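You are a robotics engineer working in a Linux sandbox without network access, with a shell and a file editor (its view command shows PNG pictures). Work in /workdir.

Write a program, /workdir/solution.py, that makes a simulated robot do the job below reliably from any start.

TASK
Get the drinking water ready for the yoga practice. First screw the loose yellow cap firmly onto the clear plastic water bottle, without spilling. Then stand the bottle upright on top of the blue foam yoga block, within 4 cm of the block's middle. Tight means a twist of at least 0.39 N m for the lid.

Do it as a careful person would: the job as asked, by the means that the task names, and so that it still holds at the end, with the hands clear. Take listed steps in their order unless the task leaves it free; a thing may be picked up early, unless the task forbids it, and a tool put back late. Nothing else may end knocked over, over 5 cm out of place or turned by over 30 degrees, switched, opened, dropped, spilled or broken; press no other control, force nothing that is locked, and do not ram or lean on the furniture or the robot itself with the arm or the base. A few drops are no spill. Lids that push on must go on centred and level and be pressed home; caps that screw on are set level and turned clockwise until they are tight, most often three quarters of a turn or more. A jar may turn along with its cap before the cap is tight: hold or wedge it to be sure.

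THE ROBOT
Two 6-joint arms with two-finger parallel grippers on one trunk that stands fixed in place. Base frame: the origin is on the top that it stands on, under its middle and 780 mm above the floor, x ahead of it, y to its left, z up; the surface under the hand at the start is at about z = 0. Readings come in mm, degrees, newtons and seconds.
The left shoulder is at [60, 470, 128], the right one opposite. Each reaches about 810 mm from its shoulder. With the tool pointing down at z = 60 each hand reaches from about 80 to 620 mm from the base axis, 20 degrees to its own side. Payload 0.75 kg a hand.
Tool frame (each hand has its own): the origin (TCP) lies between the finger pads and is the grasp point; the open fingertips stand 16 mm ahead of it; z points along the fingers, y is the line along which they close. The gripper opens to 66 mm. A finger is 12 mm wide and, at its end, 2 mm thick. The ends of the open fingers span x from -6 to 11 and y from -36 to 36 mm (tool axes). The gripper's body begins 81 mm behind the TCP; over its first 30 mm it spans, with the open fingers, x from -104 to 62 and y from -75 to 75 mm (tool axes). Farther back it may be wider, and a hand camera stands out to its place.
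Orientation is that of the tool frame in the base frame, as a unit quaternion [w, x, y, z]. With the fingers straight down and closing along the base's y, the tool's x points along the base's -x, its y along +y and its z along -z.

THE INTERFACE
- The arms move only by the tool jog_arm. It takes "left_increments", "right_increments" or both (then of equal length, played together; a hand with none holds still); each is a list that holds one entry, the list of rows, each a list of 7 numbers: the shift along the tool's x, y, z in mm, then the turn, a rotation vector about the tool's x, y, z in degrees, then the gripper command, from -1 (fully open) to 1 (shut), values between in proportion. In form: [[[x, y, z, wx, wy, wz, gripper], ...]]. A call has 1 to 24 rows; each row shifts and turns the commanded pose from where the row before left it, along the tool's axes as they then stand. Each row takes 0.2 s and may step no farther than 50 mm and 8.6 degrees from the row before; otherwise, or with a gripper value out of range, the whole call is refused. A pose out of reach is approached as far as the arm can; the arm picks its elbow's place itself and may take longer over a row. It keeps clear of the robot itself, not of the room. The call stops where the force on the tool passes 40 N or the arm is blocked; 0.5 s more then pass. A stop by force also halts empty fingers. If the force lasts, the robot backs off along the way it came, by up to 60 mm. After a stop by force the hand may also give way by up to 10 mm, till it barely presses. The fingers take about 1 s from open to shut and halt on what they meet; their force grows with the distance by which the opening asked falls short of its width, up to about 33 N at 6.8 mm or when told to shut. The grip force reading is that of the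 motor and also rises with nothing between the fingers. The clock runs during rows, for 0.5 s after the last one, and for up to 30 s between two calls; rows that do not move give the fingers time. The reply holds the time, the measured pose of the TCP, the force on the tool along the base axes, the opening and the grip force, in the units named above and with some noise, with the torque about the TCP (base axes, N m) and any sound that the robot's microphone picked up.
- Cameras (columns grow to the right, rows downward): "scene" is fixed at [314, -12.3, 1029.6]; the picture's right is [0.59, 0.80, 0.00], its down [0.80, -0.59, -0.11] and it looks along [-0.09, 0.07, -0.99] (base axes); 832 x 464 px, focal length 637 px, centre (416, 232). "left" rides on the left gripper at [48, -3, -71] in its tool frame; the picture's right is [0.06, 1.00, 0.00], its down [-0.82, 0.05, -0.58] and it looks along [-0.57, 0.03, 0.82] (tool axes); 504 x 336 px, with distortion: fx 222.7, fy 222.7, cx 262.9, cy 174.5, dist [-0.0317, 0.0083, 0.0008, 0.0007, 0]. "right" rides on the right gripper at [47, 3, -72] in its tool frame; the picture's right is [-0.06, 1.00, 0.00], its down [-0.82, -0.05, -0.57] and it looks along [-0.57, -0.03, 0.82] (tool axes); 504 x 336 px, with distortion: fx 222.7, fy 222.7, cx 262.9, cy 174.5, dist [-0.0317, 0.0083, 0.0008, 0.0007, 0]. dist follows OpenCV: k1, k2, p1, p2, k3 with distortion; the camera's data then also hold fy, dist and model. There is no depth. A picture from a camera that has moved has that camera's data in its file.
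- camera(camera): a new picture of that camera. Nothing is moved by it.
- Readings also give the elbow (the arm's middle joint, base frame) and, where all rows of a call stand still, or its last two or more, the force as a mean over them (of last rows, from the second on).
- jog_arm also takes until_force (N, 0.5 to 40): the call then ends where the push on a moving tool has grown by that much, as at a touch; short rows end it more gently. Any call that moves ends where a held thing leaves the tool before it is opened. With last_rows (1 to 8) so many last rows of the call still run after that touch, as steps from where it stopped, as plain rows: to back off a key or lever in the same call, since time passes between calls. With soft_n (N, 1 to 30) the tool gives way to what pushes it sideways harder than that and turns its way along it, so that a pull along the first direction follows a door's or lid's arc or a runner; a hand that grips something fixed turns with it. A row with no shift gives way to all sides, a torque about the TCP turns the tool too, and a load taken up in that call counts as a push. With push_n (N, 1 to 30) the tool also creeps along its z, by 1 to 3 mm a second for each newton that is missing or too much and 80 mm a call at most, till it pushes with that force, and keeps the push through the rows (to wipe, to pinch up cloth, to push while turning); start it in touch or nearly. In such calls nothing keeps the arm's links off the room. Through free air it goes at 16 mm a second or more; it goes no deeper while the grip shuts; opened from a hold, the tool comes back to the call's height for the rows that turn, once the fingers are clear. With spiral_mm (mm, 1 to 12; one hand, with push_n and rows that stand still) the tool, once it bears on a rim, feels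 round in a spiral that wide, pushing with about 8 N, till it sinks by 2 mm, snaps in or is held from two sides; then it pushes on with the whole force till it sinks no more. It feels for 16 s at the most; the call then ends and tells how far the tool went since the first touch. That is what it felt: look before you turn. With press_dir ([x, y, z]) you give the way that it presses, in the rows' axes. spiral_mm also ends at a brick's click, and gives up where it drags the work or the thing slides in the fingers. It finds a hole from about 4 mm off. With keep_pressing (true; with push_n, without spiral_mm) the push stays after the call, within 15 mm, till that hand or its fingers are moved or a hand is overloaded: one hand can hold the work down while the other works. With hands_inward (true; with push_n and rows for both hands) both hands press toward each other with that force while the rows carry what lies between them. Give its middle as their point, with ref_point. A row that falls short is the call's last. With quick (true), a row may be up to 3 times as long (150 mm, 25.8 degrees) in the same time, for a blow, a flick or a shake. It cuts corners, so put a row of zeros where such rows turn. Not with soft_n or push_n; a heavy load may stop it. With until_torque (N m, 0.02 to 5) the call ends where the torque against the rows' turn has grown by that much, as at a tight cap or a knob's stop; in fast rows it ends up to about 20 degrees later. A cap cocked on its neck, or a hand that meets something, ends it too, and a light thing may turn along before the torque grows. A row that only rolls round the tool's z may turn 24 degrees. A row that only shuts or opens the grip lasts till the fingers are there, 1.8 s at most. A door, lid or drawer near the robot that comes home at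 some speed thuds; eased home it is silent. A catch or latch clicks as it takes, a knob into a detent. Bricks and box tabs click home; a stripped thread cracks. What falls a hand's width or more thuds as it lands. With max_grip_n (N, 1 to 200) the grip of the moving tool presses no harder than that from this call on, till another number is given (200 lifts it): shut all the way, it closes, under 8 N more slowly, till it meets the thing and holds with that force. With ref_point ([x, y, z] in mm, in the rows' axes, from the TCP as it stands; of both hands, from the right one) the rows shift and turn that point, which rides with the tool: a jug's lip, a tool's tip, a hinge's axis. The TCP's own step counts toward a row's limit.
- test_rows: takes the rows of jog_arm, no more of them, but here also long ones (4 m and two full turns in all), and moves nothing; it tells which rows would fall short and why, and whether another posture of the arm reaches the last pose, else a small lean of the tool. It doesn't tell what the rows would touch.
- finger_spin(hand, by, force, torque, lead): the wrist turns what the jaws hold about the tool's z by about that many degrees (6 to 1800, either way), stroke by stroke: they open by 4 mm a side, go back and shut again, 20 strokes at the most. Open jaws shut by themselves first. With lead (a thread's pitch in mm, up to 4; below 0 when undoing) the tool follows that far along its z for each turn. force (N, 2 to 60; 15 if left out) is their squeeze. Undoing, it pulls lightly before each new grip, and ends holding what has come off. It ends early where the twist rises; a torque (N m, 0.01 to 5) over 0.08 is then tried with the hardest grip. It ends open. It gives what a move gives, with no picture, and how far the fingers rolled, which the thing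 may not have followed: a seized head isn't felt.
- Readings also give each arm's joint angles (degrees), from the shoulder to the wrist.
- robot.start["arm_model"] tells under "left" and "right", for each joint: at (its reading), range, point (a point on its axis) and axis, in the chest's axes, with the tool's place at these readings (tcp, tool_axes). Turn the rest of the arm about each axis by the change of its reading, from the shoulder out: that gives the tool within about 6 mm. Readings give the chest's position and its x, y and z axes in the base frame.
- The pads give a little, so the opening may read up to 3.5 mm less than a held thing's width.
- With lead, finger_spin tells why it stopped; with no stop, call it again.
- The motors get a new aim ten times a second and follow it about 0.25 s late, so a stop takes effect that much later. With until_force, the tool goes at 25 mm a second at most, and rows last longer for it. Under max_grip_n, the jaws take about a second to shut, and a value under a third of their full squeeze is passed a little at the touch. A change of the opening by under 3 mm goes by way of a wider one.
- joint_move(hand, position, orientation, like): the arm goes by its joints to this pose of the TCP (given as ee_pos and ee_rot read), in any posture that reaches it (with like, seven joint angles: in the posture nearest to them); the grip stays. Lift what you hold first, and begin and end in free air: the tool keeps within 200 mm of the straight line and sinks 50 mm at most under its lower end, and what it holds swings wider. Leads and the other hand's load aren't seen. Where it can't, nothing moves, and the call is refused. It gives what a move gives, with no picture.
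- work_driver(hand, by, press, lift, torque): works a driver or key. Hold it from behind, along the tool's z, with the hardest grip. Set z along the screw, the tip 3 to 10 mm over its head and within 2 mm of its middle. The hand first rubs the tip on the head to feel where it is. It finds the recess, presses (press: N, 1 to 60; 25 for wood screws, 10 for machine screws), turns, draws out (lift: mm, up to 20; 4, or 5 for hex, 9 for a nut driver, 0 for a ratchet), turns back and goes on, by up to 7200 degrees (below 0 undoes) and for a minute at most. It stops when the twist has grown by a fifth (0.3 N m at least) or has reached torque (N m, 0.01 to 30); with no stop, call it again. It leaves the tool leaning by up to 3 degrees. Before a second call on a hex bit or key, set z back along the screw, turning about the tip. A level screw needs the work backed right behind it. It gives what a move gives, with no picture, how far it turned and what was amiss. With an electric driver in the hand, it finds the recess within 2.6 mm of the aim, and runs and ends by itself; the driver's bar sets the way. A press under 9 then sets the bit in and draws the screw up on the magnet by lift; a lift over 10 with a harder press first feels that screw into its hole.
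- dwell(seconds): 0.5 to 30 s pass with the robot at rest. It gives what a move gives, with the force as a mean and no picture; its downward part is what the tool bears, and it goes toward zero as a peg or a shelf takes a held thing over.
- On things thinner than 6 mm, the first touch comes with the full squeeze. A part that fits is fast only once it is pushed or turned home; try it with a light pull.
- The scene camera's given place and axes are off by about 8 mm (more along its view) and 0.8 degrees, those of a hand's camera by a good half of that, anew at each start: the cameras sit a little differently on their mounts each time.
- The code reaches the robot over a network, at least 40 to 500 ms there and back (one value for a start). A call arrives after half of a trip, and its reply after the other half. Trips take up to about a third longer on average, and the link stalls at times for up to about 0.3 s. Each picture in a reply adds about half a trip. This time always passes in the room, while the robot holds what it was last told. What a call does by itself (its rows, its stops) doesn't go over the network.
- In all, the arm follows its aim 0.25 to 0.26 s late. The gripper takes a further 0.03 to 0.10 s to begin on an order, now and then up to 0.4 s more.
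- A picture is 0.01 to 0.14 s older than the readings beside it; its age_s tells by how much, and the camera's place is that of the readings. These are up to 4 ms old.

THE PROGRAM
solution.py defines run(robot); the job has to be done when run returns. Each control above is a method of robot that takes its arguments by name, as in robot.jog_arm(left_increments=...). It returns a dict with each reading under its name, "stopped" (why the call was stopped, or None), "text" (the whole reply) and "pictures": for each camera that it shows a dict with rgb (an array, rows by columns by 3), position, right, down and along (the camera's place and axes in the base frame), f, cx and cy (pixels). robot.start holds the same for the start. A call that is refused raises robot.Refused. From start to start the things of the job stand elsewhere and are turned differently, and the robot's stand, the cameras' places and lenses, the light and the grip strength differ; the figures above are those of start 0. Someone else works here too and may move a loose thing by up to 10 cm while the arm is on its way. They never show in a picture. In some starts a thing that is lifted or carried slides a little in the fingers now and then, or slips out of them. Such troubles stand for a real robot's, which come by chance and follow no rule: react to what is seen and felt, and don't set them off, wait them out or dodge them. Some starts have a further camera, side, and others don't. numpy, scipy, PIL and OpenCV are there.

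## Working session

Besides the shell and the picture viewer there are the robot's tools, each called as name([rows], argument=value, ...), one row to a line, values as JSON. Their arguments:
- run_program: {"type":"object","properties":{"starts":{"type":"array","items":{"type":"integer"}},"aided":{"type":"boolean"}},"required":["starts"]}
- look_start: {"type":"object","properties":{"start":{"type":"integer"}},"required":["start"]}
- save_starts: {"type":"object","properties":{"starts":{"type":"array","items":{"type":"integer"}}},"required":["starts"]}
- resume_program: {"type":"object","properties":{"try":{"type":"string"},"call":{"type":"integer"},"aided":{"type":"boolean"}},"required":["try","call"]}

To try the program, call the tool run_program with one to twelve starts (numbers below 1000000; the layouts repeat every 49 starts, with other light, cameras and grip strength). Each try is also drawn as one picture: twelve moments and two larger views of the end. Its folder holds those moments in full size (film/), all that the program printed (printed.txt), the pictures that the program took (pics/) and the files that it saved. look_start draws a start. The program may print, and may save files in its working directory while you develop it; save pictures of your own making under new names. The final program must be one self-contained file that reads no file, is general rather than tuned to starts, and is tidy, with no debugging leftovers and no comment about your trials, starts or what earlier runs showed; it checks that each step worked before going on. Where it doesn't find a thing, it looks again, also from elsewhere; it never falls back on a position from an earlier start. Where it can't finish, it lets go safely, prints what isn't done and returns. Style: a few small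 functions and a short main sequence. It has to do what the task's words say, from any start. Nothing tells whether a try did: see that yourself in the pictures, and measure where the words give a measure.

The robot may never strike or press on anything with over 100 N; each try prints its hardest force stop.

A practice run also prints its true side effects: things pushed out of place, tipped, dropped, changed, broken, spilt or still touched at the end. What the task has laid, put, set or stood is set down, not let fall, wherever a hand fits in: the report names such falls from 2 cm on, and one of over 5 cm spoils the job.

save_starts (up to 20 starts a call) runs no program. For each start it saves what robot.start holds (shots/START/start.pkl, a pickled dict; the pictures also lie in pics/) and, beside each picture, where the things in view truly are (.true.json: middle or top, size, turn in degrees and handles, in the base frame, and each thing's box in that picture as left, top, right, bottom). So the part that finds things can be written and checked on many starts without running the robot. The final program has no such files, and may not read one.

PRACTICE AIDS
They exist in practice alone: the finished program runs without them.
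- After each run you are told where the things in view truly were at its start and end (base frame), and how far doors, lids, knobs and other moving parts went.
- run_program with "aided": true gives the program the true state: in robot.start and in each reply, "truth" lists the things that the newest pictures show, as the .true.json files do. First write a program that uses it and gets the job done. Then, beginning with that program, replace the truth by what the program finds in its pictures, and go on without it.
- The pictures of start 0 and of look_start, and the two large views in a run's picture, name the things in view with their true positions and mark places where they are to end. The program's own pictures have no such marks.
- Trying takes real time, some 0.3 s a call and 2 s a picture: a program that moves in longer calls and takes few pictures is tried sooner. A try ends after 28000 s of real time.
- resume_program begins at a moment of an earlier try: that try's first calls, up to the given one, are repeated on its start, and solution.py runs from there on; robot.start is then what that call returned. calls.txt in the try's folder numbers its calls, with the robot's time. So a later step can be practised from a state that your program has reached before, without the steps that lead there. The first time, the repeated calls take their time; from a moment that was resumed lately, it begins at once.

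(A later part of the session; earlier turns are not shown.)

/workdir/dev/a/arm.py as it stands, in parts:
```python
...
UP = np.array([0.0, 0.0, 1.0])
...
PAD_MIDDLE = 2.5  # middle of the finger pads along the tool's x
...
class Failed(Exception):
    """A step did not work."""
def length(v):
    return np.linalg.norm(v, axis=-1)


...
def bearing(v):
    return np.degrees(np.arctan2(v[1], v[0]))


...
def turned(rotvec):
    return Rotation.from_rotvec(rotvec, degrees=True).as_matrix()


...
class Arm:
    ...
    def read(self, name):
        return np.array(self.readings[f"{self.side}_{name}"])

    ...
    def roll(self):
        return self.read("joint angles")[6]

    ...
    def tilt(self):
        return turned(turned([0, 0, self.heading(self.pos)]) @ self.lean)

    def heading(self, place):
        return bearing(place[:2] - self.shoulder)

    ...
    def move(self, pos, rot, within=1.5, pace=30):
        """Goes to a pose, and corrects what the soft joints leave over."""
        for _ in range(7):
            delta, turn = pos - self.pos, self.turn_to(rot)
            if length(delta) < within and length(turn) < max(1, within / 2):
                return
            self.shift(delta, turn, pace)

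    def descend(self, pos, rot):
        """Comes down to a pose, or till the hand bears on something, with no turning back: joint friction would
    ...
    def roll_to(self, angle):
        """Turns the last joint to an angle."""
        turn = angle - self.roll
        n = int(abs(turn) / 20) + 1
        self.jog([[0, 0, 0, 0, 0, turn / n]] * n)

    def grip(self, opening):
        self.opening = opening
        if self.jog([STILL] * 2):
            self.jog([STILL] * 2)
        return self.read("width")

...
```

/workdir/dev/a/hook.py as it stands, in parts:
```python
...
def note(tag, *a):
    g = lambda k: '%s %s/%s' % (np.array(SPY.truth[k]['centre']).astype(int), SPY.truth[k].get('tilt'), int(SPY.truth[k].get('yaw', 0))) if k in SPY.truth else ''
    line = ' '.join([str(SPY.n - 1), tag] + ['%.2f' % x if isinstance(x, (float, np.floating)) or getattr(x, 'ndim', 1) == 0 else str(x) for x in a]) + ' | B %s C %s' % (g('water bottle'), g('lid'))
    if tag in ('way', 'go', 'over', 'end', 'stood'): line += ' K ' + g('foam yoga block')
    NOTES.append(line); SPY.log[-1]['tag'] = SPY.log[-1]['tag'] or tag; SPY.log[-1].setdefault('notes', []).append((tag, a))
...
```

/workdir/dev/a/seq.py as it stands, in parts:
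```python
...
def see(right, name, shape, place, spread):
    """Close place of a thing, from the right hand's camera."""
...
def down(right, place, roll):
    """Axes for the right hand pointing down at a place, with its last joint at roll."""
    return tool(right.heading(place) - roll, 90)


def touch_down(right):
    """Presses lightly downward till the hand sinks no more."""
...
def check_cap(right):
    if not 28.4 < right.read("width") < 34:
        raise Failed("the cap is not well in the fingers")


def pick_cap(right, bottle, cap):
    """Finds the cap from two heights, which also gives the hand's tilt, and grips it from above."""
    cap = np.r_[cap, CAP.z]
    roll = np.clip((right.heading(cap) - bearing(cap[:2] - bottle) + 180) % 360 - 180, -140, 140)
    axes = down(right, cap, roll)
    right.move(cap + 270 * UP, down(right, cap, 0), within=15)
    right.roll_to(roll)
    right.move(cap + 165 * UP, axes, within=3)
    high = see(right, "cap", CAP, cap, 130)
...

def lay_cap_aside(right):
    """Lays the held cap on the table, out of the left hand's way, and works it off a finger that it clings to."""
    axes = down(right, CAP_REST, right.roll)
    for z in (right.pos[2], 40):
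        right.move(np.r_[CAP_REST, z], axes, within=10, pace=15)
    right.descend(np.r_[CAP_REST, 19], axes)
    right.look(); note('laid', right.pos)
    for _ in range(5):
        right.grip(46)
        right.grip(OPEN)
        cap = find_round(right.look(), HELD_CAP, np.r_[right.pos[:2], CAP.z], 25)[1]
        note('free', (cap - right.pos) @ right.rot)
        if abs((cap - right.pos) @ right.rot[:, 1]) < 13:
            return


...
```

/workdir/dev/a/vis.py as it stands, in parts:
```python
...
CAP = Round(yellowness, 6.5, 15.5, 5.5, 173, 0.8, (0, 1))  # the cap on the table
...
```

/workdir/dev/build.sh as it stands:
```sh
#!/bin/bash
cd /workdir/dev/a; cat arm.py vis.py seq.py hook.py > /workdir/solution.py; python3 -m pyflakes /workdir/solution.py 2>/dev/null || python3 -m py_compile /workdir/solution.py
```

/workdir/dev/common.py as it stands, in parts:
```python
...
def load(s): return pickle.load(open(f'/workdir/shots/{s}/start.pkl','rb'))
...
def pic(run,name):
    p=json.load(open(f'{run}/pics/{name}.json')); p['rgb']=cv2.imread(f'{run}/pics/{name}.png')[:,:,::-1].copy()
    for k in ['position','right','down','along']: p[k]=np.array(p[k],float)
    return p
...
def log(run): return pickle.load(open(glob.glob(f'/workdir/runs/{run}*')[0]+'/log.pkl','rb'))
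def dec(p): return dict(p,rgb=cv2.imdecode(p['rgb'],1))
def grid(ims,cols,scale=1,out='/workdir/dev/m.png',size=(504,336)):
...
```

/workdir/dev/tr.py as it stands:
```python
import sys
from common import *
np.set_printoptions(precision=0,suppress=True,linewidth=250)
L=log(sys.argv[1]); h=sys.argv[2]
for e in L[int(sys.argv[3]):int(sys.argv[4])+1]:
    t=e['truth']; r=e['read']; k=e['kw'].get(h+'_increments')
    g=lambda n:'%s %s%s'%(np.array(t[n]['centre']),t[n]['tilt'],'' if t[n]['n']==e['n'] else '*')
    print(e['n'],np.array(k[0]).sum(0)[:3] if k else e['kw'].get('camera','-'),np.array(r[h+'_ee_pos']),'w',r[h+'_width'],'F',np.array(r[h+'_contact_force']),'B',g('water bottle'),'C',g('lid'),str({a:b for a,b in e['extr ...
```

View /workdir/runs/042_start950326/film.png

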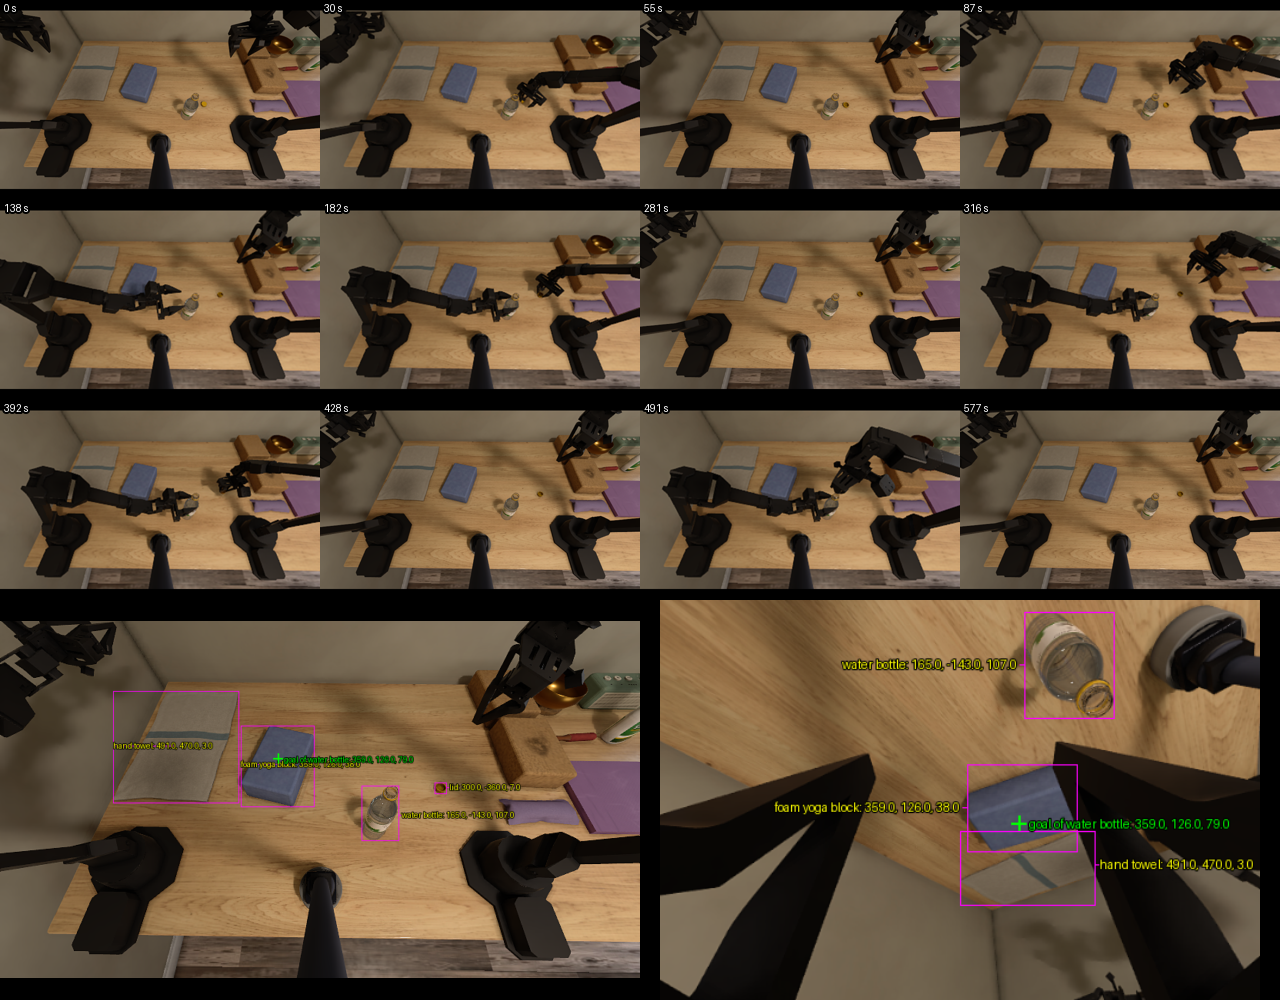

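```bash
cd /workdir/runs/042_start950326; ls; head -45 calls.txt | cut -c1-260; ls pics | grep png | head -24 | tr '\n' ' '; head -12 ../043_start950326/notes.txt | cut -c1-170
```

```text
calls.txt
film
film.png
pics
printed.txt
solution.py
1 2.6 s jog_arm
2 5.8 s joint_move
3 6.1 s camera
4 6.6 s camera
5 7.1 s camera
6 9.0 s jog_arm
7 11.0 s jog_arm
8 12.6 s jog_arm
9 12.8 s camera
10 14.2 s jog_arm
11 15.2 s jog_arm
12 16.1 s jog_arm
13 16.4 s camera
14 18.2 s jog_arm
15 19.2 s jog_arm
16 19.4 s camera
17 21.0 s jog_arm
18 23.0 s jog_arm
19 24.3 s jog_arm
20 25.4 s jog_arm
21 26.4 s jog_arm
22 26.6 s camera
23 28.4 s jog_arm
24 29.7 s jog_arm
25 32.1 s jog_arm
26 34.5 s jog_arm
27 36.2 s jog_arm
28 37.6 s jog_arm
29 38.8 s jog_arm
30 40.3 s jog_arm
31 44.6 s jog_arm
32 46.0 s jog_arm
33 48.1 s jog_arm
34 49.4 s jog_arm
35 50.6 s jog_arm
36 51.7 s jog_arm
37 53.2 s jog_arm
38 53.5 s camera
39 54.0 s camera
40 54.7 s camera
41 56.6 s jog_arm
42 58.5 s jog_arm
43 60.1 s jog_arm
44 60.4 s camera
45 62.2 s jog_arm
000_left.png 000_right.png 000_scene.png 000_side.png 004_scene.png 005_scene.png 006_scene.png 011_right.png 015_right.png 019_right.png 026_right.png 046_scene.png 047_scene.png 048_scene.png 053_right.png 055_right.png 061_right.png 070_scene.png 071_scene.png 072_scene.png 078_right.png 080_right.png 086_right.png 107_right.png 3 survey cap 1.00 [ 239.2 -249.4    6.5] | B [ 163 -142  107] 0/-162 C [ 230 -250    7] 0/-90
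4 survey block 0.82 [371.2 127.6] | B [ 163 -142  107] 0/-162 C [ 230 -250    7] 0/-90
5 survey bottle 0.62 [ 164.  -138.7   75. ] | B [ 163 -142  107] 0/-162 C [ 230 -250    7] 0/-90
9 cap 0.95 [ 204.5 -244.1    6.5] [ 239.7 -249.2  173.6] | B [ 163 -142  107] 0/-162 C [ 230 -250    7] 0/-90
13 cap 0.97 [ 202.6 -250.4    6.5] [ 202.8 -245.2  170.1] | B [ 163 -142  107] 0/-162 C [ 230 -250    7] 0/-90
16 cap 0.47 [ 215.9 -255.2    6.5] [ 204.1 -250.5   60.3] | B [ 163 -142  107] 0/-162 C [ 230 -250    7] 0/-90
16 lean [-7.1 -2.1  0. ] | B [ 163 -142  107] 0/-162 C [ 230 -250    7] 0/-90
21 cap 0.83 [ 227.  -253.7    6.5] [ 218.6 -256.6   41.3] | B [ 163 -142  107] 0/-162 C [ 230 -250    7] 0/-90
25 touch [ 233.4 -251.8   19.2] [-1.7 -2.5 10.4] | B [ 163 -142  107] 0/-162 C [ 230 -250    7] 0/-90
28 capgrip [ 224.7 -254.3   39.1] 30.20 | B [ 163 -142  107] 0/-162 C [ 226 -250   26] 1/-92
34 laid [ 295.9 -360.1   20.4] | B [ 163 -142  107] 0/-162 C [ 295 -358    8] 0/-108
37 free [ 3.  -1.5 13.2] | B [ 163 -142  107] 0/-162 C [ 294 -357    7] 0/-109
```

```bash
cd /workdir/dev; export OMP_NUM_THREADS=1; python3 - <<'E'
from common import *
r='/workdir/runs/042_start950326'
ims=[(pic(r,n)['rgb'],n) for n in('011_right','015_right','019_right','026_right','053_right','055_right','061_right','078_right','086_right')]
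grid(ims,3,scale=0.9)
E
ls /workdir/runs/042_start950326/film; grep -n "def \|^import" res.py; cat res.py | head -20
```

```text
00_0s.png
01_30s.png
02_55s.png
03_87s.png
04_138s.png
05_182s.png
06_281s.png
07_316s.png
08_392s.png
09_428s.png
10_491s.png
11_577s.png
3:def _run(robot):

_run0 = _run
def _run(robot):
    robot.start['pictures'] = {c: robot.camera(camera=c)['pictures'][c] for c in ('scene', 'left', 'right')}
    readings = dict(robot.start)
    left, right = Arm(robot, "left", readings), Arm(robot, "right", readings)
    left.released = np.array([340., -220, 0])
    attempt(stand_on_block, left, right)
```

View /workdir/dev/m.png

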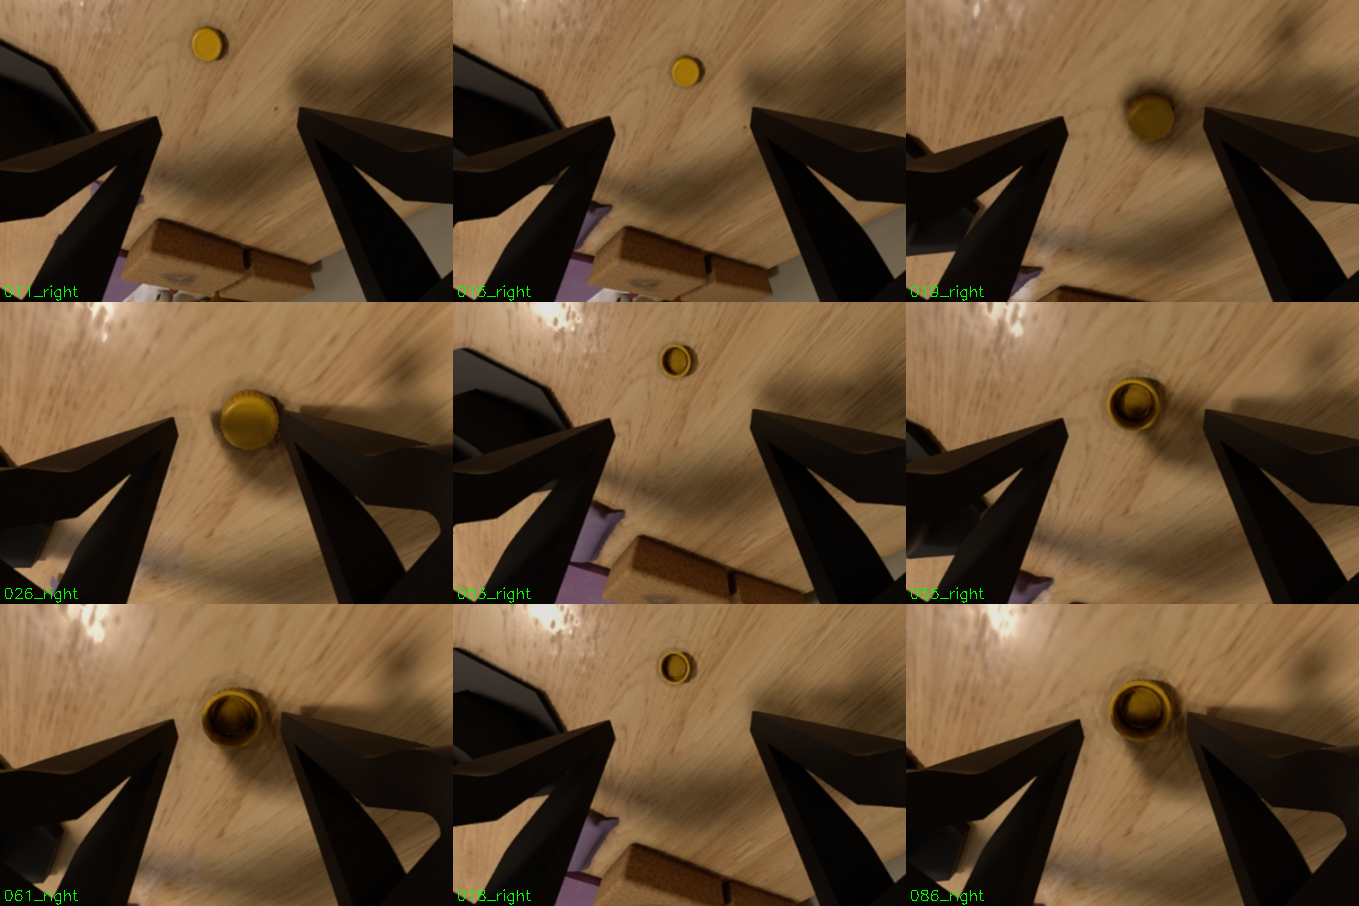

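```bash
cd /workdir/dev; export OMP_NUM_THREADS=1; cat > t34.py <<'E'
import sys,glob,pickle,numpy as np
from scipy.spatial.transform import Rotation as Rot
np.set_printoptions(precision=1,suppress=True,linewidth=200)
rows=[]
for path in sorted([r for i in sys.argv[1].split(',') for r in glob.glob(f'/workdir/runs/{i}_*')]):
    try: L=pickle.load(open(path+'/log.pkl','rb'))
    except Exception: continue
    N=[(t,a,e) for e in L for t,a in e.get('notes',[]) if t in('cap','lean','touch')]
    k=0
    for i,(t,a,e) in enumerate(N):
        if t!='lean' or i+1>=len(N) or N[i+1][0]!='cap': continue
        high,mid,low=N[i-2][1],N[i-1][1],N[i+1][1]; R=Rot.from_quat(np.roll(N[i+1][2]['read']['right_ee_rot'],-1)).as_matrix()
        ex=mid[1]+(mid[1]-high[1])*0.5
        rows.append([int(path.split('start')[1]),k,*((low[1]-mid[1])@R)[:2],*((low[1]-ex)@R)[:2],*((low[1]-low[2])*[1,1,0]@R)[:2],*((mid[1]-high[1])@R)[:2]]); k+=1
A=np.array(rows); print(len(A))
for k in(0,1):
    B=A[A[:,1]==k]; print('pick',k,len(B)); print(np.percentile(np.abs(B[:,2:]),[50,90,99,100],axis=0)); print('mean',B[:,2:].mean(0))
    for j in(0,1): print('fit',np.polyfit(B[:,8+j],B[:,2+j],1).round(2),end=' ')
    print()
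print(A[np.argsort(-np.abs(A[:,7]))[:8]])
E
python3 t34.py 031,032,033,034,036,037,038,039,040,041,043
```

```text
196
pick 0 96
[[ 1.5  1.6  0.4  0.6  2.6  1.6  2.9  3.2]
 [ 4.   4.3  1.2  1.5  5.1  3.9  8.4  7.1]
 [ 5.7 10.   1.7  5.9  6.6 10.2 12.2 10.8]
 [ 5.7 10.4  1.7  7.1  7.2 10.4 13.5 11. ]]
mean [ 0.2 -0.   0.1  0.3  2.5 -0.1  0.1 -0.6]
fit [0.5 0.1] fit [0.6 0.4] 
pick 1 96
[[0.4 0.3 0.2 0.4 2.8 0.5 0.6 0.6]
 [1.1 0.9 0.6 1.  3.8 1.2 1.8 1.8]
 [1.9 2.2 1.4 1.3 4.7 1.6 3.4 3.2]
 [2.2 2.5 1.8 1.4 5.4 2.1 5.  3.6]]
mean [ 0.2  0.2  0.1  0.4  2.8  0.1  0.2 -0.4]
fit [0.4 0.1] fit [0.4 0.3] 
[[989281.       0.      -5.7      9.3      1.       7.1     -2.7     10.4    -13.5      4.4]
 [229149.       0.      -4.     -10.4      0.7     -4.9     -1.1    -10.2     -9.3    -11. ]
 [376051.       0.      -3.      -9.7      0.9     -4.3     -0.4     -9.7     -7.7    -10.8]
 [950326.       0.      -4.9     10.       0.8      5.9     -2.2      8.6    -11.3      8.3]
 [    69.       0.      -5.7      8.9      0.3      5.3     -3.5      7.4    -12.1      7.3]
 [261250.       0.      -0.4     -5.9      1.2     -0.8      3.4     -6.1     -3.1    -10.3]
 [    39.       0.      -0.8     -4.4     -0.2     -0.9      1.7     -4.6     -1.1     -7. ]
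 [957544.       0.      -4.2      5.       0.2      2.3     -1.3      4.5     -8.8      5.4]]
```

```bash
cd /workdir/dev; python3 - <<'E'
def sub(s,a,b):
    assert s.count(a)==1,a
    return s.replace(a,b)
p='a/seq.py'; s=open(p).read()
i,j=s.index('def pick_cap'),s.index('def lay_cap_aside')
s=s[:i]+'''def sight_cap(right, bottle, cap, axes):
    """The cap's place, from two heights; its seeming shift between them also gives the hand's tilt."""
    right.move(cap + 165 * UP, axes, within=3)
    high = see(right, "cap", CAP, cap, 130)
    if length(high[:2] - bottle) < 90:
        raise Failed("the cap lies too near the bottle")
    if length(high - cap) > 25:
        right.move(high + 165 * UP, axes, within=3)
        high = see(right, "cap", CAP, high, 25)
    right.move(high + 55 * UP, axes, within=3)
    low = see(right, "cap", CAP, high, 18)
    slope = np.degrees((high - low) / 110) @ turned([0, 0, right.heading(low)])
    right.lean += [-slope[1], slope[0], 0]
    note('lean', right.lean)
    return low + (low - high) / 2


def pick_cap(right, bottle, cap):
    """Grips the cap from above, with the fingertips on the table, and lifts it."""
    cap = np.r_[cap, CAP.z]
    roll = np.clip((right.heading(cap) - bearing(cap[:2] - bottle) + 180) % 360 - 180, -140, 140)
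    axes = down(right, cap, roll)
    right.move(cap + 270 * UP, down(right, cap, 0), within=15)
    right.roll_to(roll)
    cap = sight_cap(right, bottle, cap, axes)
    right.grip(50)
    for above in (44, 34):
        right.descend(cap - PAD_MIDDLE * axes[:, 0] + above * UP, axes)
        cap = see(right, "cap", CAP, cap, 12)
    if abs((cap - right.pos) @ axes[:, 1]) > 5:
        raise Failed("the cap is not between the fingers")
    right.descend(cap - PAD_MIDDLE * axes[:, 0] + 18 * UP, axes)
    touch_down(right)
    note('touch', right.pos, right.read('contact_force'))
    right.grip(0)
    right.move(np.r_[cap[:2], 40], axes, within=8, pace=10)
    note('capgrip', right.pos, right.read('width'))
    check_cap(right)


'''+s[j:]
open(p,'w').write(s)
E
./build.sh
```

```text
(no output)
```

run_program(starts=[950326,989281,229149,376051,69,261250,466544,132953,1961,913834,5671,219730], aided=true)

```text
start 950326: the program ran to its end; ended at 313 s after 265 calls; force stops 1, the hardest at 56 N; side effects: none; picture: runs/044_start950326/film.png
truly, at the start (base frame, mm): water bottle middle [163.0, -142.0, 107.0], turned -162.0 degrees; foam yoga block middle [359.0, 126.0, 38.0], turned 166.0 degrees; lid middle [230.0, -250.0, 7.0], turned -90.0 degrees; hand towel middle [491.0, 470.0, 3.0]
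truly, at the end (base frame, mm): water bottle middle [363.0, 125.0, 183.0], turned -135.0 degrees; foam yoga block middle [359.0, 126.0, 38.0], turned 166.0 degrees; hand towel middle [491.0, 470.0, 3.0]; lid middle [363.0, 125.0, 286.0], turned -64.0 degrees
The cap is screwed on with 0.60 N m.
The bottle stands 5 mm from the block's middle.

start 989281: the program ran to its end; ended at 360 s after 304 calls; force stops 0; side effects: none; picture: runs/044_start989281/film.png
truly, at the start (base frame, mm): water bottle middle [163.0, -142.0, 107.0], turned -162.0 degrees; foam yoga block middle [359.0, 126.0, 38.0], turned 166.0 degrees; lid middle [230.0, -250.0, 7.0], turned -90.0 degrees; hand towel middle [491.0, 470.0, 3.0]; cork yoga block middle [420.0, -650.0, 38.0], turned -2.0 degrees; flaxseed eye pillow middle [226.0, -625.0, 12.0]
truly, at the end (base frame, mm): water bottle middle [362.0, 124.0, 183.0], turned -139.0 degrees; foam yoga block middle [359.0, 126.0, 38.0], turned 166.0 degrees; hand towel middle [491.0, 470.0, 3.0]; lid middle [362.0, 124.0, 286.0], turned -70.0 degrees
The cap is screwed on with 0.65 N m.
The bottle stands 4 mm from the block's middle.

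start 229149: the program ran to its end; ended at 724 s after 585 calls; force stops 0; side effects: none; picture: runs/044_start229149/film.png
truly, at the start (base frame, mm): water bottle middle [453.0, -96.0, 107.0], turned 106.0 degrees; foam yoga block middle [248.0, 232.0, 38.0], turned 120.0 degrees; lid middle [280.0, -150.0, 7.0], turned -90.0 degrees
truly, at the end (base frame, mm): water bottle middle [242.0, 251.0, 183.0], turned 72.0 degrees; foam yoga block middle [248.0, 232.0, 38.0], turned 120.0 degrees; lid middle [242.0, 251.0, 286.0], turned 156.0 degrees; hand towel middle [541.0, 570.0, 3.0]
close_bottle: the cap does not get tight
The cap is screwed on with 0.65 N m.
The bottle stands 11 mm from the block's middle.

start 376051: the program ran to its end; ended at 357 s after 361 calls; force stops 0; side effects: none; picture: runs/044_start376051/film.png
truly, at the start (base frame, mm): water bottle middle [453.0, -96.0, 107.0], turned 106.0 degrees; foam yoga block middle [248.0, 232.0, 38.0], turned 120.0 degrees; lid middle [280.0, -150.0, 7.0], turned -90.0 degrees
truly, at the end (base frame, mm): water bottle middle [229.0, 251.0, 183.0], turned 62.0 degrees; foam yoga block middle [248.0, 232.0, 38.0], turned 120.0 degrees; lid middle [229.0, 251.0, 286.0], turned -121.0 degrees; hand towel middle [541.0, 570.0, 3.0]
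The cap is screwed on with 0.61 N m.
The bottle stands 24 mm from the block's middle.

start 69: the program ran to its end; ended at 261 s after 271 calls; force stops 0; side effects: none; picture: runs/044_start69/film.png
truly, at the start (base frame, mm): water bottle middle [163.0, -142.0, 107.0], turned -162.0 degrees; foam yoga block middle [359.0, 126.0, 38.0], turned 166.0 degrees; lid middle [230.0, -250.0, 7.0], turned -90.0 degrees; hand towel middle [491.0, 470.0, 3.0]
truly, at the end (base frame, mm): water bottle middle [373.0, 123.0, 183.0], turned -135.0 degrees; foam yoga block middle [359.0, 126.0, 38.0], turned 166.0 degrees; lid middle [373.0, 123.0, 286.0], turned -67.0 degrees; hand towel middle [491.0, 470.0, 3.0]
The cap is screwed on with 0.67 N m.
The bottle stands 10 mm from the block's middle.

start 261250: the program ran to its end; ended at 344 s after 322 calls; force stops 0; side effects: none; picture: runs/044_start261250/film.png
truly, at the start (base frame, mm): water bottle middle [444.0, -63.0, 107.0], turned 31.0 degrees; foam yoga block middle [254.0, 169.0, 38.0], turned 27.0 degrees; lid middle [280.0, -200.0, 7.0], turned -90.0 degrees
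truly, at the end (base frame, mm): water bottle middle [250.0, 174.0, 183.0], turned -1.0 degrees; foam yoga block middle [254.0, 169.0, 38.0], turned 27.0 degrees; lid middle [250.0, 174.0, 286.0], turned -101.0 degrees; hand towel middle [541.0, 520.0, 3.0]
The cap is screwed on with 0.60 N m.
The bottle stands 8 mm from the block's middle.

start 466544: the program ran to its end; ended at 377 s after 302 calls; force stops 0; side effects: none; picture: runs/044_start466544/film.png
truly, at the start (base frame, mm): water bottle middle [353.0, -55.0, 107.0], turned 96.0 degrees; foam yoga block middle [255.0, 156.0, 38.0], turned 50.0 degrees; lid middle [280.0, -200.0, 7.0], turned -90.0 degrees
truly, at the end (base frame, mm): water bottle middle [261.0, 159.0, 183.0], turned 79.0 degrees; foam yoga block middle [255.0, 156.0, 38.0], turned 50.0 degrees; lid middle [261.0, 159.0, 286.0], turned -96.0 degrees; hand towel middle [541.0, 520.0, 3.0]
The cap is screwed on with 0.62 N m.
The bottle stands 4 mm from the block's middle.

start 132953: the program ran to its end; ended at 369 s after 322 calls; force stops 0; side effects: none; picture: runs/044_start132953/film.png
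truly, at the start (base frame, mm): water bottle middle [303.0, -22.0, 107.0], turned 96.0 degrees; foam yoga block middle [147.0, 199.0, 38.0], turned 110.0 degrees; lid middle [230.0, -200.0, 7.0], turned -90.0 degrees
truly, at the end (base frame, mm): water bottle middle [147.0, 191.0, 183.0], turned 42.0 degrees; foam yoga block middle [147.0, 199.0, 38.0], turned 110.0 degrees; hand towel middle [491.0, 520.0, 3.0]; lid middle [147.0, 191.0, 286.0], turned -136.0 degrees
The cap is screwed on with 0.62 N m.
The bottle stands 15 mm from the block's middle.

start 1961: the program ran to its end; ended at 402 s after 365 calls; force stops 0; side effects: none; picture: runs/044_start1961/film.png
truly, at the start (base frame, mm): water bottle middle [319.0, 6.0, 107.0], turned -167.0 degrees; foam yoga block middle [175.0, 215.0, 38.0], turned 77.0 degrees; lid middle [280.0, -200.0, 7.0], turned -90.0 degrees
truly, at the end (base frame, mm): water bottle middle [177.0, 220.0, 183.0], turned 141.0 degrees; foam yoga block middle [175.0, 215.0, 38.0], turned 77.0 degrees; lid middle [177.0, 220.0, 286.0], turned -127.0 degrees; hand towel middle [541.0, 520.0, 3.0]
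The cap is screwed on with 0.68 N m.
The bottle stands 5 mm from the block's middle.

start 913834: the program ran to its end; ended at 429 s after 379 calls; force stops 1, the hardest at 40 N; side effects: none; picture: runs/044_start913834/film.png
truly, at the start (base frame, mm): water bottle middle [380.0, 23.0, 107.0], turned -74.0 degrees; foam yoga block middle [111.0, 199.0, 38.0], turned 27.0 degrees; cork yoga block middle [420.0, -550.0, 38.0], turned -2.0 degrees; flaxseed eye pillow middle [226.0, -525.0, 12.0]
truly, at the end (base frame, mm): water bottle middle [123.0, 197.0, 183.0], turned -140.0 degrees; foam yoga block middle [111.0, 199.0, 38.0], turned 27.0 degrees; hand towel middle [491.0, 570.0, 3.0]; lid middle [123.0, 197.0, 286.0], turned -147.0 degrees
The cap is screwed on with 0.62 N m.
The bottle stands 4 mm from the block's middle.

start 5671: the program ran to its end; ended at 397 s after 376 calls; force stops 0; side effects: none; picture: runs/044_start5671/film.png
truly, at the start (base frame, mm): water bottle middle [356.0, -84.0, 107.0], turned -2.0 degrees; foam yoga block middle [110.0, 205.0, 38.0], turned -63.0 degrees; lid middle [230.0, -200.0, 7.0], turned -90.0 degrees
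truly, at the end (base frame, mm): water bottle middle [115.0, 206.0, 183.0], turned -64.0 degrees; foam yoga block middle [110.0, 205.0, 38.0], turned -63.0 degrees; hand towel middle [491.0, 520.0, 3.0]
The cap is screwed on with 0.64 N m.
The bottle stands 4 mm from the block's middle.

start 219730: the program ran to its end; ended at 327 s after 312 calls; force stops 0; side effects: none; picture: runs/044_start219730/film.png
truly, at the start (base frame, mm): water bottle middle [233.0, -32.0, 107.0], turned -93.0 degrees; foam yoga block middle [280.0, 215.0, 38.0], turned -61.0 degrees; lid middle [230.0, -200.0, 7.0], turned -90.0 degrees
truly, at the end (base frame, mm): water bottle middle [289.0, 216.0, 183.0], turned -107.0 degrees; foam yoga block middle [280.0, 215.0, 38.0], turned -61.0 degrees; lid middle [289.0, 216.0, 286.0], turned -102.0 degrees; hand towel middle [491.0, 520.0, 3.0]
The cap is screwed on with 0.62 N m.
The bottle stands 16 mm from the block's middle.
```

```bash
cd /workdir/dev; export OMP_NUM_THREADS=1; python3 summ.py 044 | cut -c1-220; for d in 950326 989281 229149 376051 69; do grep -m9 ' cap \|capgrip\|touch' /workdir/runs/044_start$d/notes.txt | grep -v survey | cut -d'|' -f1 | tail -n +2| head -6 | tr '\n' ';' | tr -s ' '; echo; done; grep -B3 -A2 'passed its limit' /workdir/runs/044_start950326/notes.txt | cut -c1-200;  awk '/ pair /{f=1} f{print} /FAILED/{exit}' /workdir/runs/044_start229149/notes.txt | cut -c1-150 | awk 'NR<22 || NR%5==0'
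```

```text
044_start69 off 14 z 183 cap 103 maxtilt 3 twist 0.67@272 free 0.14 n7 | ring 0.80 head 0.75 cap 0.59 neck 0.74 ht 0.60 views 5,5 held 3 slides 7 end [-9.  5.] 272 
044_start1961 off 5 z 183 cap 103 maxtilt 4 twist 0.68@274 free 0.05 n8 | ring 0.82 head 0.86 cap 0.62 neck 0.90 ht 0.58 views 6,8 held 3 slides 5 end [-1. -5.] 366 
044_start5671 off 5 z 183 cap 103 maxtilt 9 twist 0.64@266 free 0.03 n6 | ring 0.81 head 0.90 cap 0.61 neck 0.93 ht 0.50 views 7,8 held 3 slides 4 SLIP[(32, 'r')] end [-4.  2.] 377 
044_start132953 off 8 z 183 cap 103 maxtilt 3 twist 0.62@257 free 0.04 n5 | ring 0.89 head 0.91 cap 0.80 neck 0.93 ht 0.59 views 6,5 held 3 slides 4 end [-4. 15.] 323 
044_start219730 off 9 z 183 cap 103 maxtilt 4 twist 0.62@260 free 0.06 n5 | ring 0.88 head 0.95 cap 0.53 neck 0.94 ht 0.59 views 7,5 held 4 slides 5 SLIP[(62, 'l')] end [-16.   0.] 313 
044_start229149 off 20 z 183 cap 103 maxtilt 10 twist 0.65@263 free 0.03 n5 | ring 0.90 head 0.83 cap 0.61 neck 0.95 ht 0.63 views 14,5 held 4 slides 16 SLIP[(138, 'r'), (339, 'r')] end [  1. -11.] 586 [(232, 'the cap do
044_start261250 off 6 z 183 cap 103 maxtilt 2 twist 0.60@263 free 0.11 n6 | ring 0.84 head 0.88 cap 0.52 neck 0.89 ht 0.55 views 7,6 held 6 slides 6 end [ 7. -3.] 323 
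044_start376051 off 27 z 183 cap 103 maxtilt 6 twist 0.61@263 free 0.08 n5 | ring 0.88 head 0.87 cap 0.55 neck 0.91 ht 0.69 views 7,5 held 4 slides 6 SLIP[(74, 'l'), (179, 'r')] end [ 17. -16.] 362 
044_start466544 off 7 z 183 cap 103 maxtilt 5 twist 0.62@266 free 0.09 n6 | ring 0.87 head 0.88 cap 0.60 neck 0.76 ht 0.60 views 6,5 held 4 slides 7 end [ 4. -1.] 303 
044_start913834 off 12 z 183 cap 103 maxtilt 4 twist 0.62@274 free 0.07 n7 | ring 0.92 head 0.93 cap 0.57 neck 0.77 ht 0.54 views 6,8 held 4 slides 7 end [-2.  3.] 380 
044_start950326 off 4 z 183 cap 103 maxtilt 2 twist 0.60@266 free 0.04 n6 | ring 0.82 head 0.92 cap 0.45 neck 0.88 ht 0.61 views 5,5 held 1 slides 6 end [2. 5.] 266 
044_start989281 off 4 z 183 cap 103 maxtilt 4 twist 0.65@266 free -0.01 n7 | ring 0.82 head 0.85 cap 0.66 neck 0.95 ht 0.66 views 6,5 held 3 slides 5 end [3. 2.] 305 
13 cap 0.97 [ 202.1 -250.1 6.5] [ 203.2 -244. 171.4] ;16 cap 0.45 [ 215.8 -255.1 6.5] [ 202.5 -249.9 60.6] ;19 cap 0.91 [ 226.8 -253.3 6.5] [ 220.4 -260.2 49.9] ;21 cap 0.91 [ 226.4 -252.7 6.5] [ 226.9 -256.4 41.9] ;26 touch [ 227.7 -253.8 20.1] [2.2 1.1 9.3] ;29 capgrip [ 224.9 -253.5 39.3] 30.50 ;
11 cap 0.66 [ 217.7 -254.9 6.5] [ 207.8 -246.3 63.4] ;15 cap 0.95 [ 228.7 -254. 6.5] [ 223.3 -263.2 48.5] ;17 cap 0.92 [ 228.1 -254. 6.5] [ 227.5 -259.4 41.5] ;22 touch [ 231.5 -255.4 19.3] [ 0.7 -1.6 9.4] ;25 capgrip [ 228. -254.8 40. ] 30.50 ;111 cap 0.89 [ 287.9 -359.1 6.5] [ 297.3 -360.8 171. ] ;
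15 cap 0.81 [ 302.2 -161. 6.5] [ 303.6 -155.4 168.6] ;18 cap 0.61 [ 290.7 -153.3 6.5] [ 302.5 -160.5 60.5] ;22 cap 0.73 [ 284.3 -143.8 6.5] [ 282.9 -149.8 51.4] ;24 cap 0.65 [ 284.6 -143.6 6.5] [ 280.9 -148.9 40.6] ;29 touch [ 282.2 -144.6 15.1] [-1.2 2.3 9.3] ;32 capgrip [ 285.4 -145.2 39. ] 30.10 ;
13 cap 0.85 [ 299.9 -159.5 6.5] [ 301.4 -156.4 170.4] ;16 cap 0.56 [ 289.4 -151.6 6.5] [ 300.6 -159.8 59.8] ;19 cap 0.68 [ 283.9 -142.6 6.5] [ 282.5 -147.6 51.6] ;22 cap 0.55 [ 284.7 -141.6 6.5] [ 280.6 -142.3 41. ] ;27 touch [ 282.4 -143.2 15. ] [-2.1 -1.8 10.3] ;30 capgrip [ 285.1 -140.9 39.9] 30.30 ;
11 cap 0.95 [ 203.3 -246.3 6.5] [ 208.5 -241.3 170.7] ;13 cap 0.59 [ 215.5 -252.6 6.5] [ 202.7 -245.4 63.5] ;16 cap 0.90 [ 226.5 -252. 6.5] [ 220.5 -260.2 51.2] ;19 cap 0.89 [ 225.9 -251.2 6.5] [ 229.1 -253.7 41.6] ;24 touch [ 226.2 -253.5 19.6] [ 1.7 -2.4 10. ] ;27 capgrip [ 225.9 -251.2 39.8] 30.60 ;
26 touch [ 227.7 -253.8   20.1] [2.2 1.1 9.3] | B [ 163 -142  107] 0/-162 C [ 230 -250    7] 0/-90
29 capgrip [ 224.9 -253.5   39.3] 30.50 | B [ 163 -142  107] 0/-162 C [ 228 -251   26] 1/-90
36 laid [ 296.  -359.9   19.3] | B [ 163 -142  107] 0/-162 C [ 296 -360    7] 0/-107
   ! 38 jog_arm stopped in row 1 (right hand): the force on the tool passed its limit at 56 N (the readings are from after the stop); the commanded pose is now the measured one
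40 free [-0.2  4.8 13.5] | B [ 163 -142  107] 0/-162 C [ 292 -361    7] 0/-107
46 survey bottle 0.61 [ 163.9 -138.9   75. ] | B [ 163 -142  107] 0/-162 C [ 292 -361    7] 0/-107
145 pair 0.93 [ 7.  -3.5 10.5] [  9.7   2.4 -53.4] | B [ 333 -135  107] 0/94 C [ 328 -133  246] 9/172
147 pair 0.28 [15.9  0.1 11.9] [ -3.4   6.9 -34.1] | B [ 333 -135  107] 0/94 C [ 324 -138  226] 7/173
151 pair 1.00 [10.1 -2.8 11.2] [ -8.7   0.2 -20.5] | B [ 333 -135  107] 0/94 C [ 315 -140  217] 9/171
151 slide 5 [11.9  2. ] 0.00 [ 6.  10.9  9.9] | B [ 333 -135  107] 0/94 C [ 315 -140  217] 9/171
153 pair 1.00 [ 7.8 -3.7 10.7] [-10.2  -0.2 -20.8] | B [ 333 -135  107] 0/94 C [ 317 -141  217] 9/171
153 slide 5 [13.4  2.3] 0.00 [1.4 5.9 7.4] | B [ 333 -135  107] 0/94 C [ 317 -141  217] 9/171
155 pair 1.00 [ 6.9 -3.6 10.6] [-10.    0.8 -20.8] | B [ 333 -135  107] 0/94 C [ 318 -141  217] 10/171
155 slide 5 [13.4  1.2] 0.10 [ 4.  14.5 13.9] | B [ 333 -135  107] 0/94 C [ 318 -141  217] 10/171
157 pair 1.00 [ 7.5  1.3 11.2] [ -9.    5.4 -20.1] | B [ 333 -135  107] 0/94 C [ 318 -141  217] 10/171
157 slide 5 [12.3 -3.4] 0.10 [-2.9  4.8  5.3] | B [ 333 -135  107] 0/94 C [ 318 -141  217] 10/171
159 pair 1.00 [ 8.   1.2 11.4] [ -8.7   5.4 -19.9] | B [ 333 -135  107] 0/94 C [ 320 -140  218] 10/171
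159 slide 5 [12.1 -3.5] -0.10 [-0.1  7.7 13.8] | B [ 333 -135  107] 0/94 C [ 320 -140  218] 10/171
161 pair 1.00 [ 7.2  1.6 11.3] [ -7.7   6.1 -19.7] | B [ 333 -135  107] 0/94 C [ 321 -141  218] 10/171
161 slide 5 [11.2 -4.3] -0.10 [-1.3  1.8  9. ] | B [ 333 -135  107] 0/94 C [ 321 -141  218] 10/171
163 pair 1.00 [10.8 -1.9 11.7] [ -2.9   3.  -19.2] | B [ 333 -135  107] 0/94 C [ 321 -140  218] 11/171
163 slide 5 [ 6.5 -1.1] 0.00 [-4.2 -3.6  7.2] | B [ 333 -135  107] 0/94 C [ 321 -140  218] 11/171
165 pair 1.00 [ 9.7  1.3 11.8] [ -3.2   6.2 -19.2] | B [ 333 -135  107] 0/94 C [ 322 -140  218] 11/170
165 slide 5 [ 6.9 -4.3] 0.20 [-6.7 -8.3  9.6] | B [ 333 -135  107] 0/94 C [ 322 -140  218] 11/170
167 pair 1.00 [11.  -2.3 11.8] [ -1.8   2.7 -19.2] | B [ 334 -135  107] 1/94 C [ 323 -139  218] 11/170
167 slide 5 [ 5.6 -0.9] 0.10 [-3.8 -5.6 13.6] | B [ 334 -135  107] 1/94 C [ 323 -139  218] 11/170
169 pair 1.00 [10.9 -1.8 11.9] [ -1.4   3.2 -19.4] | B [ 335 -134  107] 1/95 C [ 325 -138  218] 12/170
173 pair 1.00 [11.  -3.  11.9] [ -1.2   1.8 -19.8] | B [ 338 -133  107] 3/96 C [ 331 -135  218] 13/170
179 turn 190.70 [ 336.  -129.8  217. ] 0.14 -0.09 30.30 54.70 | B [ 322 -148  109] 9/95 C [ 326 -134  202] 50/-30
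184 turn 220.50 [ 344.5 -136.6  217.5] 0.35 -0.07 30.40 54.10 | B [ 321 -148  109] 10/94 C [ 334 -138  202] 49/-60
189 turn 240.70 [ 340.7 -134.1  217.2] 0.07 -0.07 30.30 54.30 | B [ 320 -148  109] 10/95 C [ 332 -134  202] 50/-80
194 turn 270.00 [ 343.5 -136.7  216.9] 0.23 -0.13 30.30 54.20 | B [ 320 -148  109] 10/95 C [ 337 -135  202] 52/-110
199 turn 301.20 [ 332.6 -127.9  214.7] 0.02 -0.08 30.30 53.90 | B [ 327 -145  108] 6/96 C [ 329 -126  201] 54/-142
207 turn 337.90 [ 330.6 -128.9  213.6] 0.01 0.08 0.00 50.50 | B [ 339 -139  107] 3/100 C [381 -77   7] 0/-175
212 turn 377.90 [ 327.7 -125.4  213.5] 0.05 0.11 0.00 50.10 | B [ 337 -140  107] 2/100 C [381 -77   7] 0/-175
217 turn 417.70 [ 326.6 -122.6  213.5] 0.09 0.07 0.00 50.00 | B [ 334 -141  107] 2/100 C [381 -77   7] 0/-175
225 turn 450.90 [ 330.7 -129.   214.2] 0.04 0.01 0.00 48.90 | B [ 338 -140  108] 3/100 C [381 -77   7] 0/-175
230 turn 490.50 [ 329.5 -126.6  213.7] 0.08 0.07 0.00 48.60 | B [ 337 -141  107] 2/99 C [381 -77   7] 0/-175
```

```bash
cd /workdir/dev; export OMP_NUM_THREADS=1; python3 - <<'E'
from common import *
L=log('044_start229149')
ns=[e['n'] for e in L if 'right' in e['pics'] and 125<e['n']<180]; print(ns)
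ims=[(dec(L[n]['pics']['right'])['rgb'][60:260,110:410],n) for n in ns[:9]+ns[-3:]]
grid(ims,4,size=(375,250))
E
awk '$1>=120 && $1<=147' /workdir/runs/044_start229149/notes.txt | cut -c1-150;  awk '$1>=173 && $1<=179' /workdir/runs/044_start229149/notes.txt | cut -c1-150; python3 tr.py 044_start229149 right 134 151 | cut -c1-130
```

```text
[127, 130, 142, 145, 147, 151, 153, 155, 157, 159, 161, 163, 165, 167, 169, 171, 173, 175]
121 cap 0.92 [ 297.1 -363.5    6.5] [ 296.3 -359.9  174.4] | B [ 333 -135  107] 0/94 C [ 292 -361    7] 0/-134
123 cap 0.84 [ 295.8 -361.1    6.5] [ 298.8 -361.6   60.1] | B [ 333 -135  107] 0/94 C [ 292 -361    7] 0/-134
123 lean [8.5 0.4 0. ] | B [ 333 -135  107] 0/94 C [ 292 -361    7] 0/-134
127 cap 0.81 [ 295.7 -359.1    6.5] [ 294.1 -363.1   50.4] | B [ 333 -135  107] 0/94 C [ 292 -361    7] 0/-134
130 cap 0.68 [ 295.9 -359.3    6.5] [ 294.9 -361.2   40.6] | B [ 333 -135  107] 0/94 C [ 292 -361    7] 0/-134
135 touch [ 295.5 -361.8   18.7] [ 0.  -0.9 11. ] | B [ 333 -135  107] 0/94 C [ 292 -361    7] 0/-134
138 capgrip [ 296.7 -361.6   39.3] 31.10 | B [ 333 -135  107] 0/94 C [ 291 -359   27] 1/-135
142 neck 0.97 [ 335.8 -127.4  201. ] [ 310.3 -131.4  282.4] | B [ 333 -135  107] 0/94 C [ 310 -134  264] 9/171
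145 pair 0.93 [ 7.  -3.5 10.5] [  9.7   2.4 -53.4] | B [ 333 -135  107] 0/94 C [ 328 -133  246] 9/172
147 pair 0.28 [15.9  0.1 11.9] [ -3.4   6.9 -34.1] | B [ 333 -135  107] 0/94 C [ 324 -138  226] 7/173
173 pair 1.00 [11.  -3.  11.9] [ -1.2   1.8 -19.8] | B [ 338 -133  107] 3/96 C [ 331 -135  218] 13/170
173 slide 5 [ 5.2 -0. ] 0.70 [-12.  -15.7  10.6] | B [ 338 -133  107] 3/96 C [ 331 -135  218] 13/170
175 seated [ 330.9 -132.5  231.6] 30.30 5 -4.40 [-6.5 -7.5 14.8] | B [ 338 -133  108] 3/96 C [ 331 -134  215] 32/165
177 turn 175.10 [ 334.9 -128.4  217.7] 0.04 -0.01 30.30 54.60 | B [ 322 -148  109] 9/95 C [ 325 -134  203] 50/-15
178 turn 183.10 [ 335.4 -128.9  217.8] 0.07 -0.02 30.30 54.60 | B [ 322 -148  109] 9/95 C [ 325 -134  203] 49/-23
179 turn 190.70 [ 336.  -129.8  217. ] 0.14 -0.09 30.30 54.70 | B [ 322 -148  109] 9/95 C [ 326 -134  202] 50/-30
134 [0. 0. 0.] [ 296. -362.   19.] w 50.1 F [-0.  3. 13.] B [ 333. -135.  107.] 0 C [ 292. -361.    7.] 0 
135 [0. 0. 0.] [ 296. -362.   19.] w 50.2 F [ 0. -1. 11.] B [ 333. -135.  107.] 0 C [ 292. -361.    7.] 0 
136 [0. 0. 0.] [ 288. -360.   18.] w 30.4 F [-14.   3.  18.] B [ 333. -135.  107.] 0 C [ 283. -358.    7.] 0 
137 [ -1.   9. -22.] [ 297. -364.   32.] w 30.3 F [-2. -0. -9.] B [ 333. -135.  107.] 0 C [ 291. -362.   19.] 1 
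138 [ 3. -1. -9.] [ 297. -362.   39.] w 31.1 F [-1. -2. -9.] B [ 333. -135.  107.] 0 C [ 291. -359.   27.] 1 
139 [0. 0. 0.] [ 297. -359.   42.] w 30.3 F [ 1.  2. -5.] B [ 333. -135.  107.] 0 C [ 294. -360.   30.] 4 
140 [  12.   35. -245.] [ 294. -360.  292.] w 30.3 F [-7. -4. -8.] B [ 333. -135.  107.] 0 C [ 291. -357.  275.] 4 
141 [  43. -224.  -12.] [ 310. -131.  282.] w 30.3 F [ -8. -14. -11.] B [ 333. -135.  107.] 0 C [ 310. -135.  264.] 9 
142 right [ 310. -131.  282.] w 30.3 F [ -8. -14. -11.] B [ 333. -135.  107.] 0 C [ 310. -134.  264.] 9 
143 [13.  3. 19.] [ 326. -129.  272.] w 30.3 F [1. 2. 7.] B [ 333. -135.  107.] 0 C [ 326. -132.  254.] 10 
144 [-1.  1.  7.] [ 328. -130.  265.] w 30.3 F [-2.  1.  2.] B [ 333. -135.  107.] 0 C [ 328. -133.  246.] 9 
145 right [ 328. -130.  265.] w 30.3 F [-2.  1.  2.] B [ 333. -135.  107.] 0 C [ 328. -133.  246.] 9 
146 [-8.  3.  6.] [ 325. -135.  244.] w 30.3 F [10. 16.  7.] B [ 333. -135.  107.] 0 C [ 324. -138.  226.] 7 
147 right [ 325. -135.  244.] w 30.3 F [10. 16.  7.] B [ 333. -135.  107.] 0 C [ 324. -138.  226.] 7 
148 [-11.  -2.  -0.] [ 316. -138.  243.] w 30.3 F [10. 16.  7.] B [ 333. -135.  107.] 0 C [ 315. -141.  225.] 8 
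149 [0. 0. 0.] [ 316. -138.  236.] w 30.3 F [ 6. 13. 11.] B [ 333. -135.  107.] 0 C [ 315. -140.  218.] 9 
150 [0. 0. 0.] [ 316. -138.  236.] w 30.3 F [ 6. 11. 10.] B [ 333. -135.  107.] 0 C [ 315. -140.  217.] 9 
151 right [ 316. -138.  236.] w 30.3 F [ 6. 11. 10.] B [ 333. -135.  107.] 0 C [ 315. -140.  217.] 9 
```

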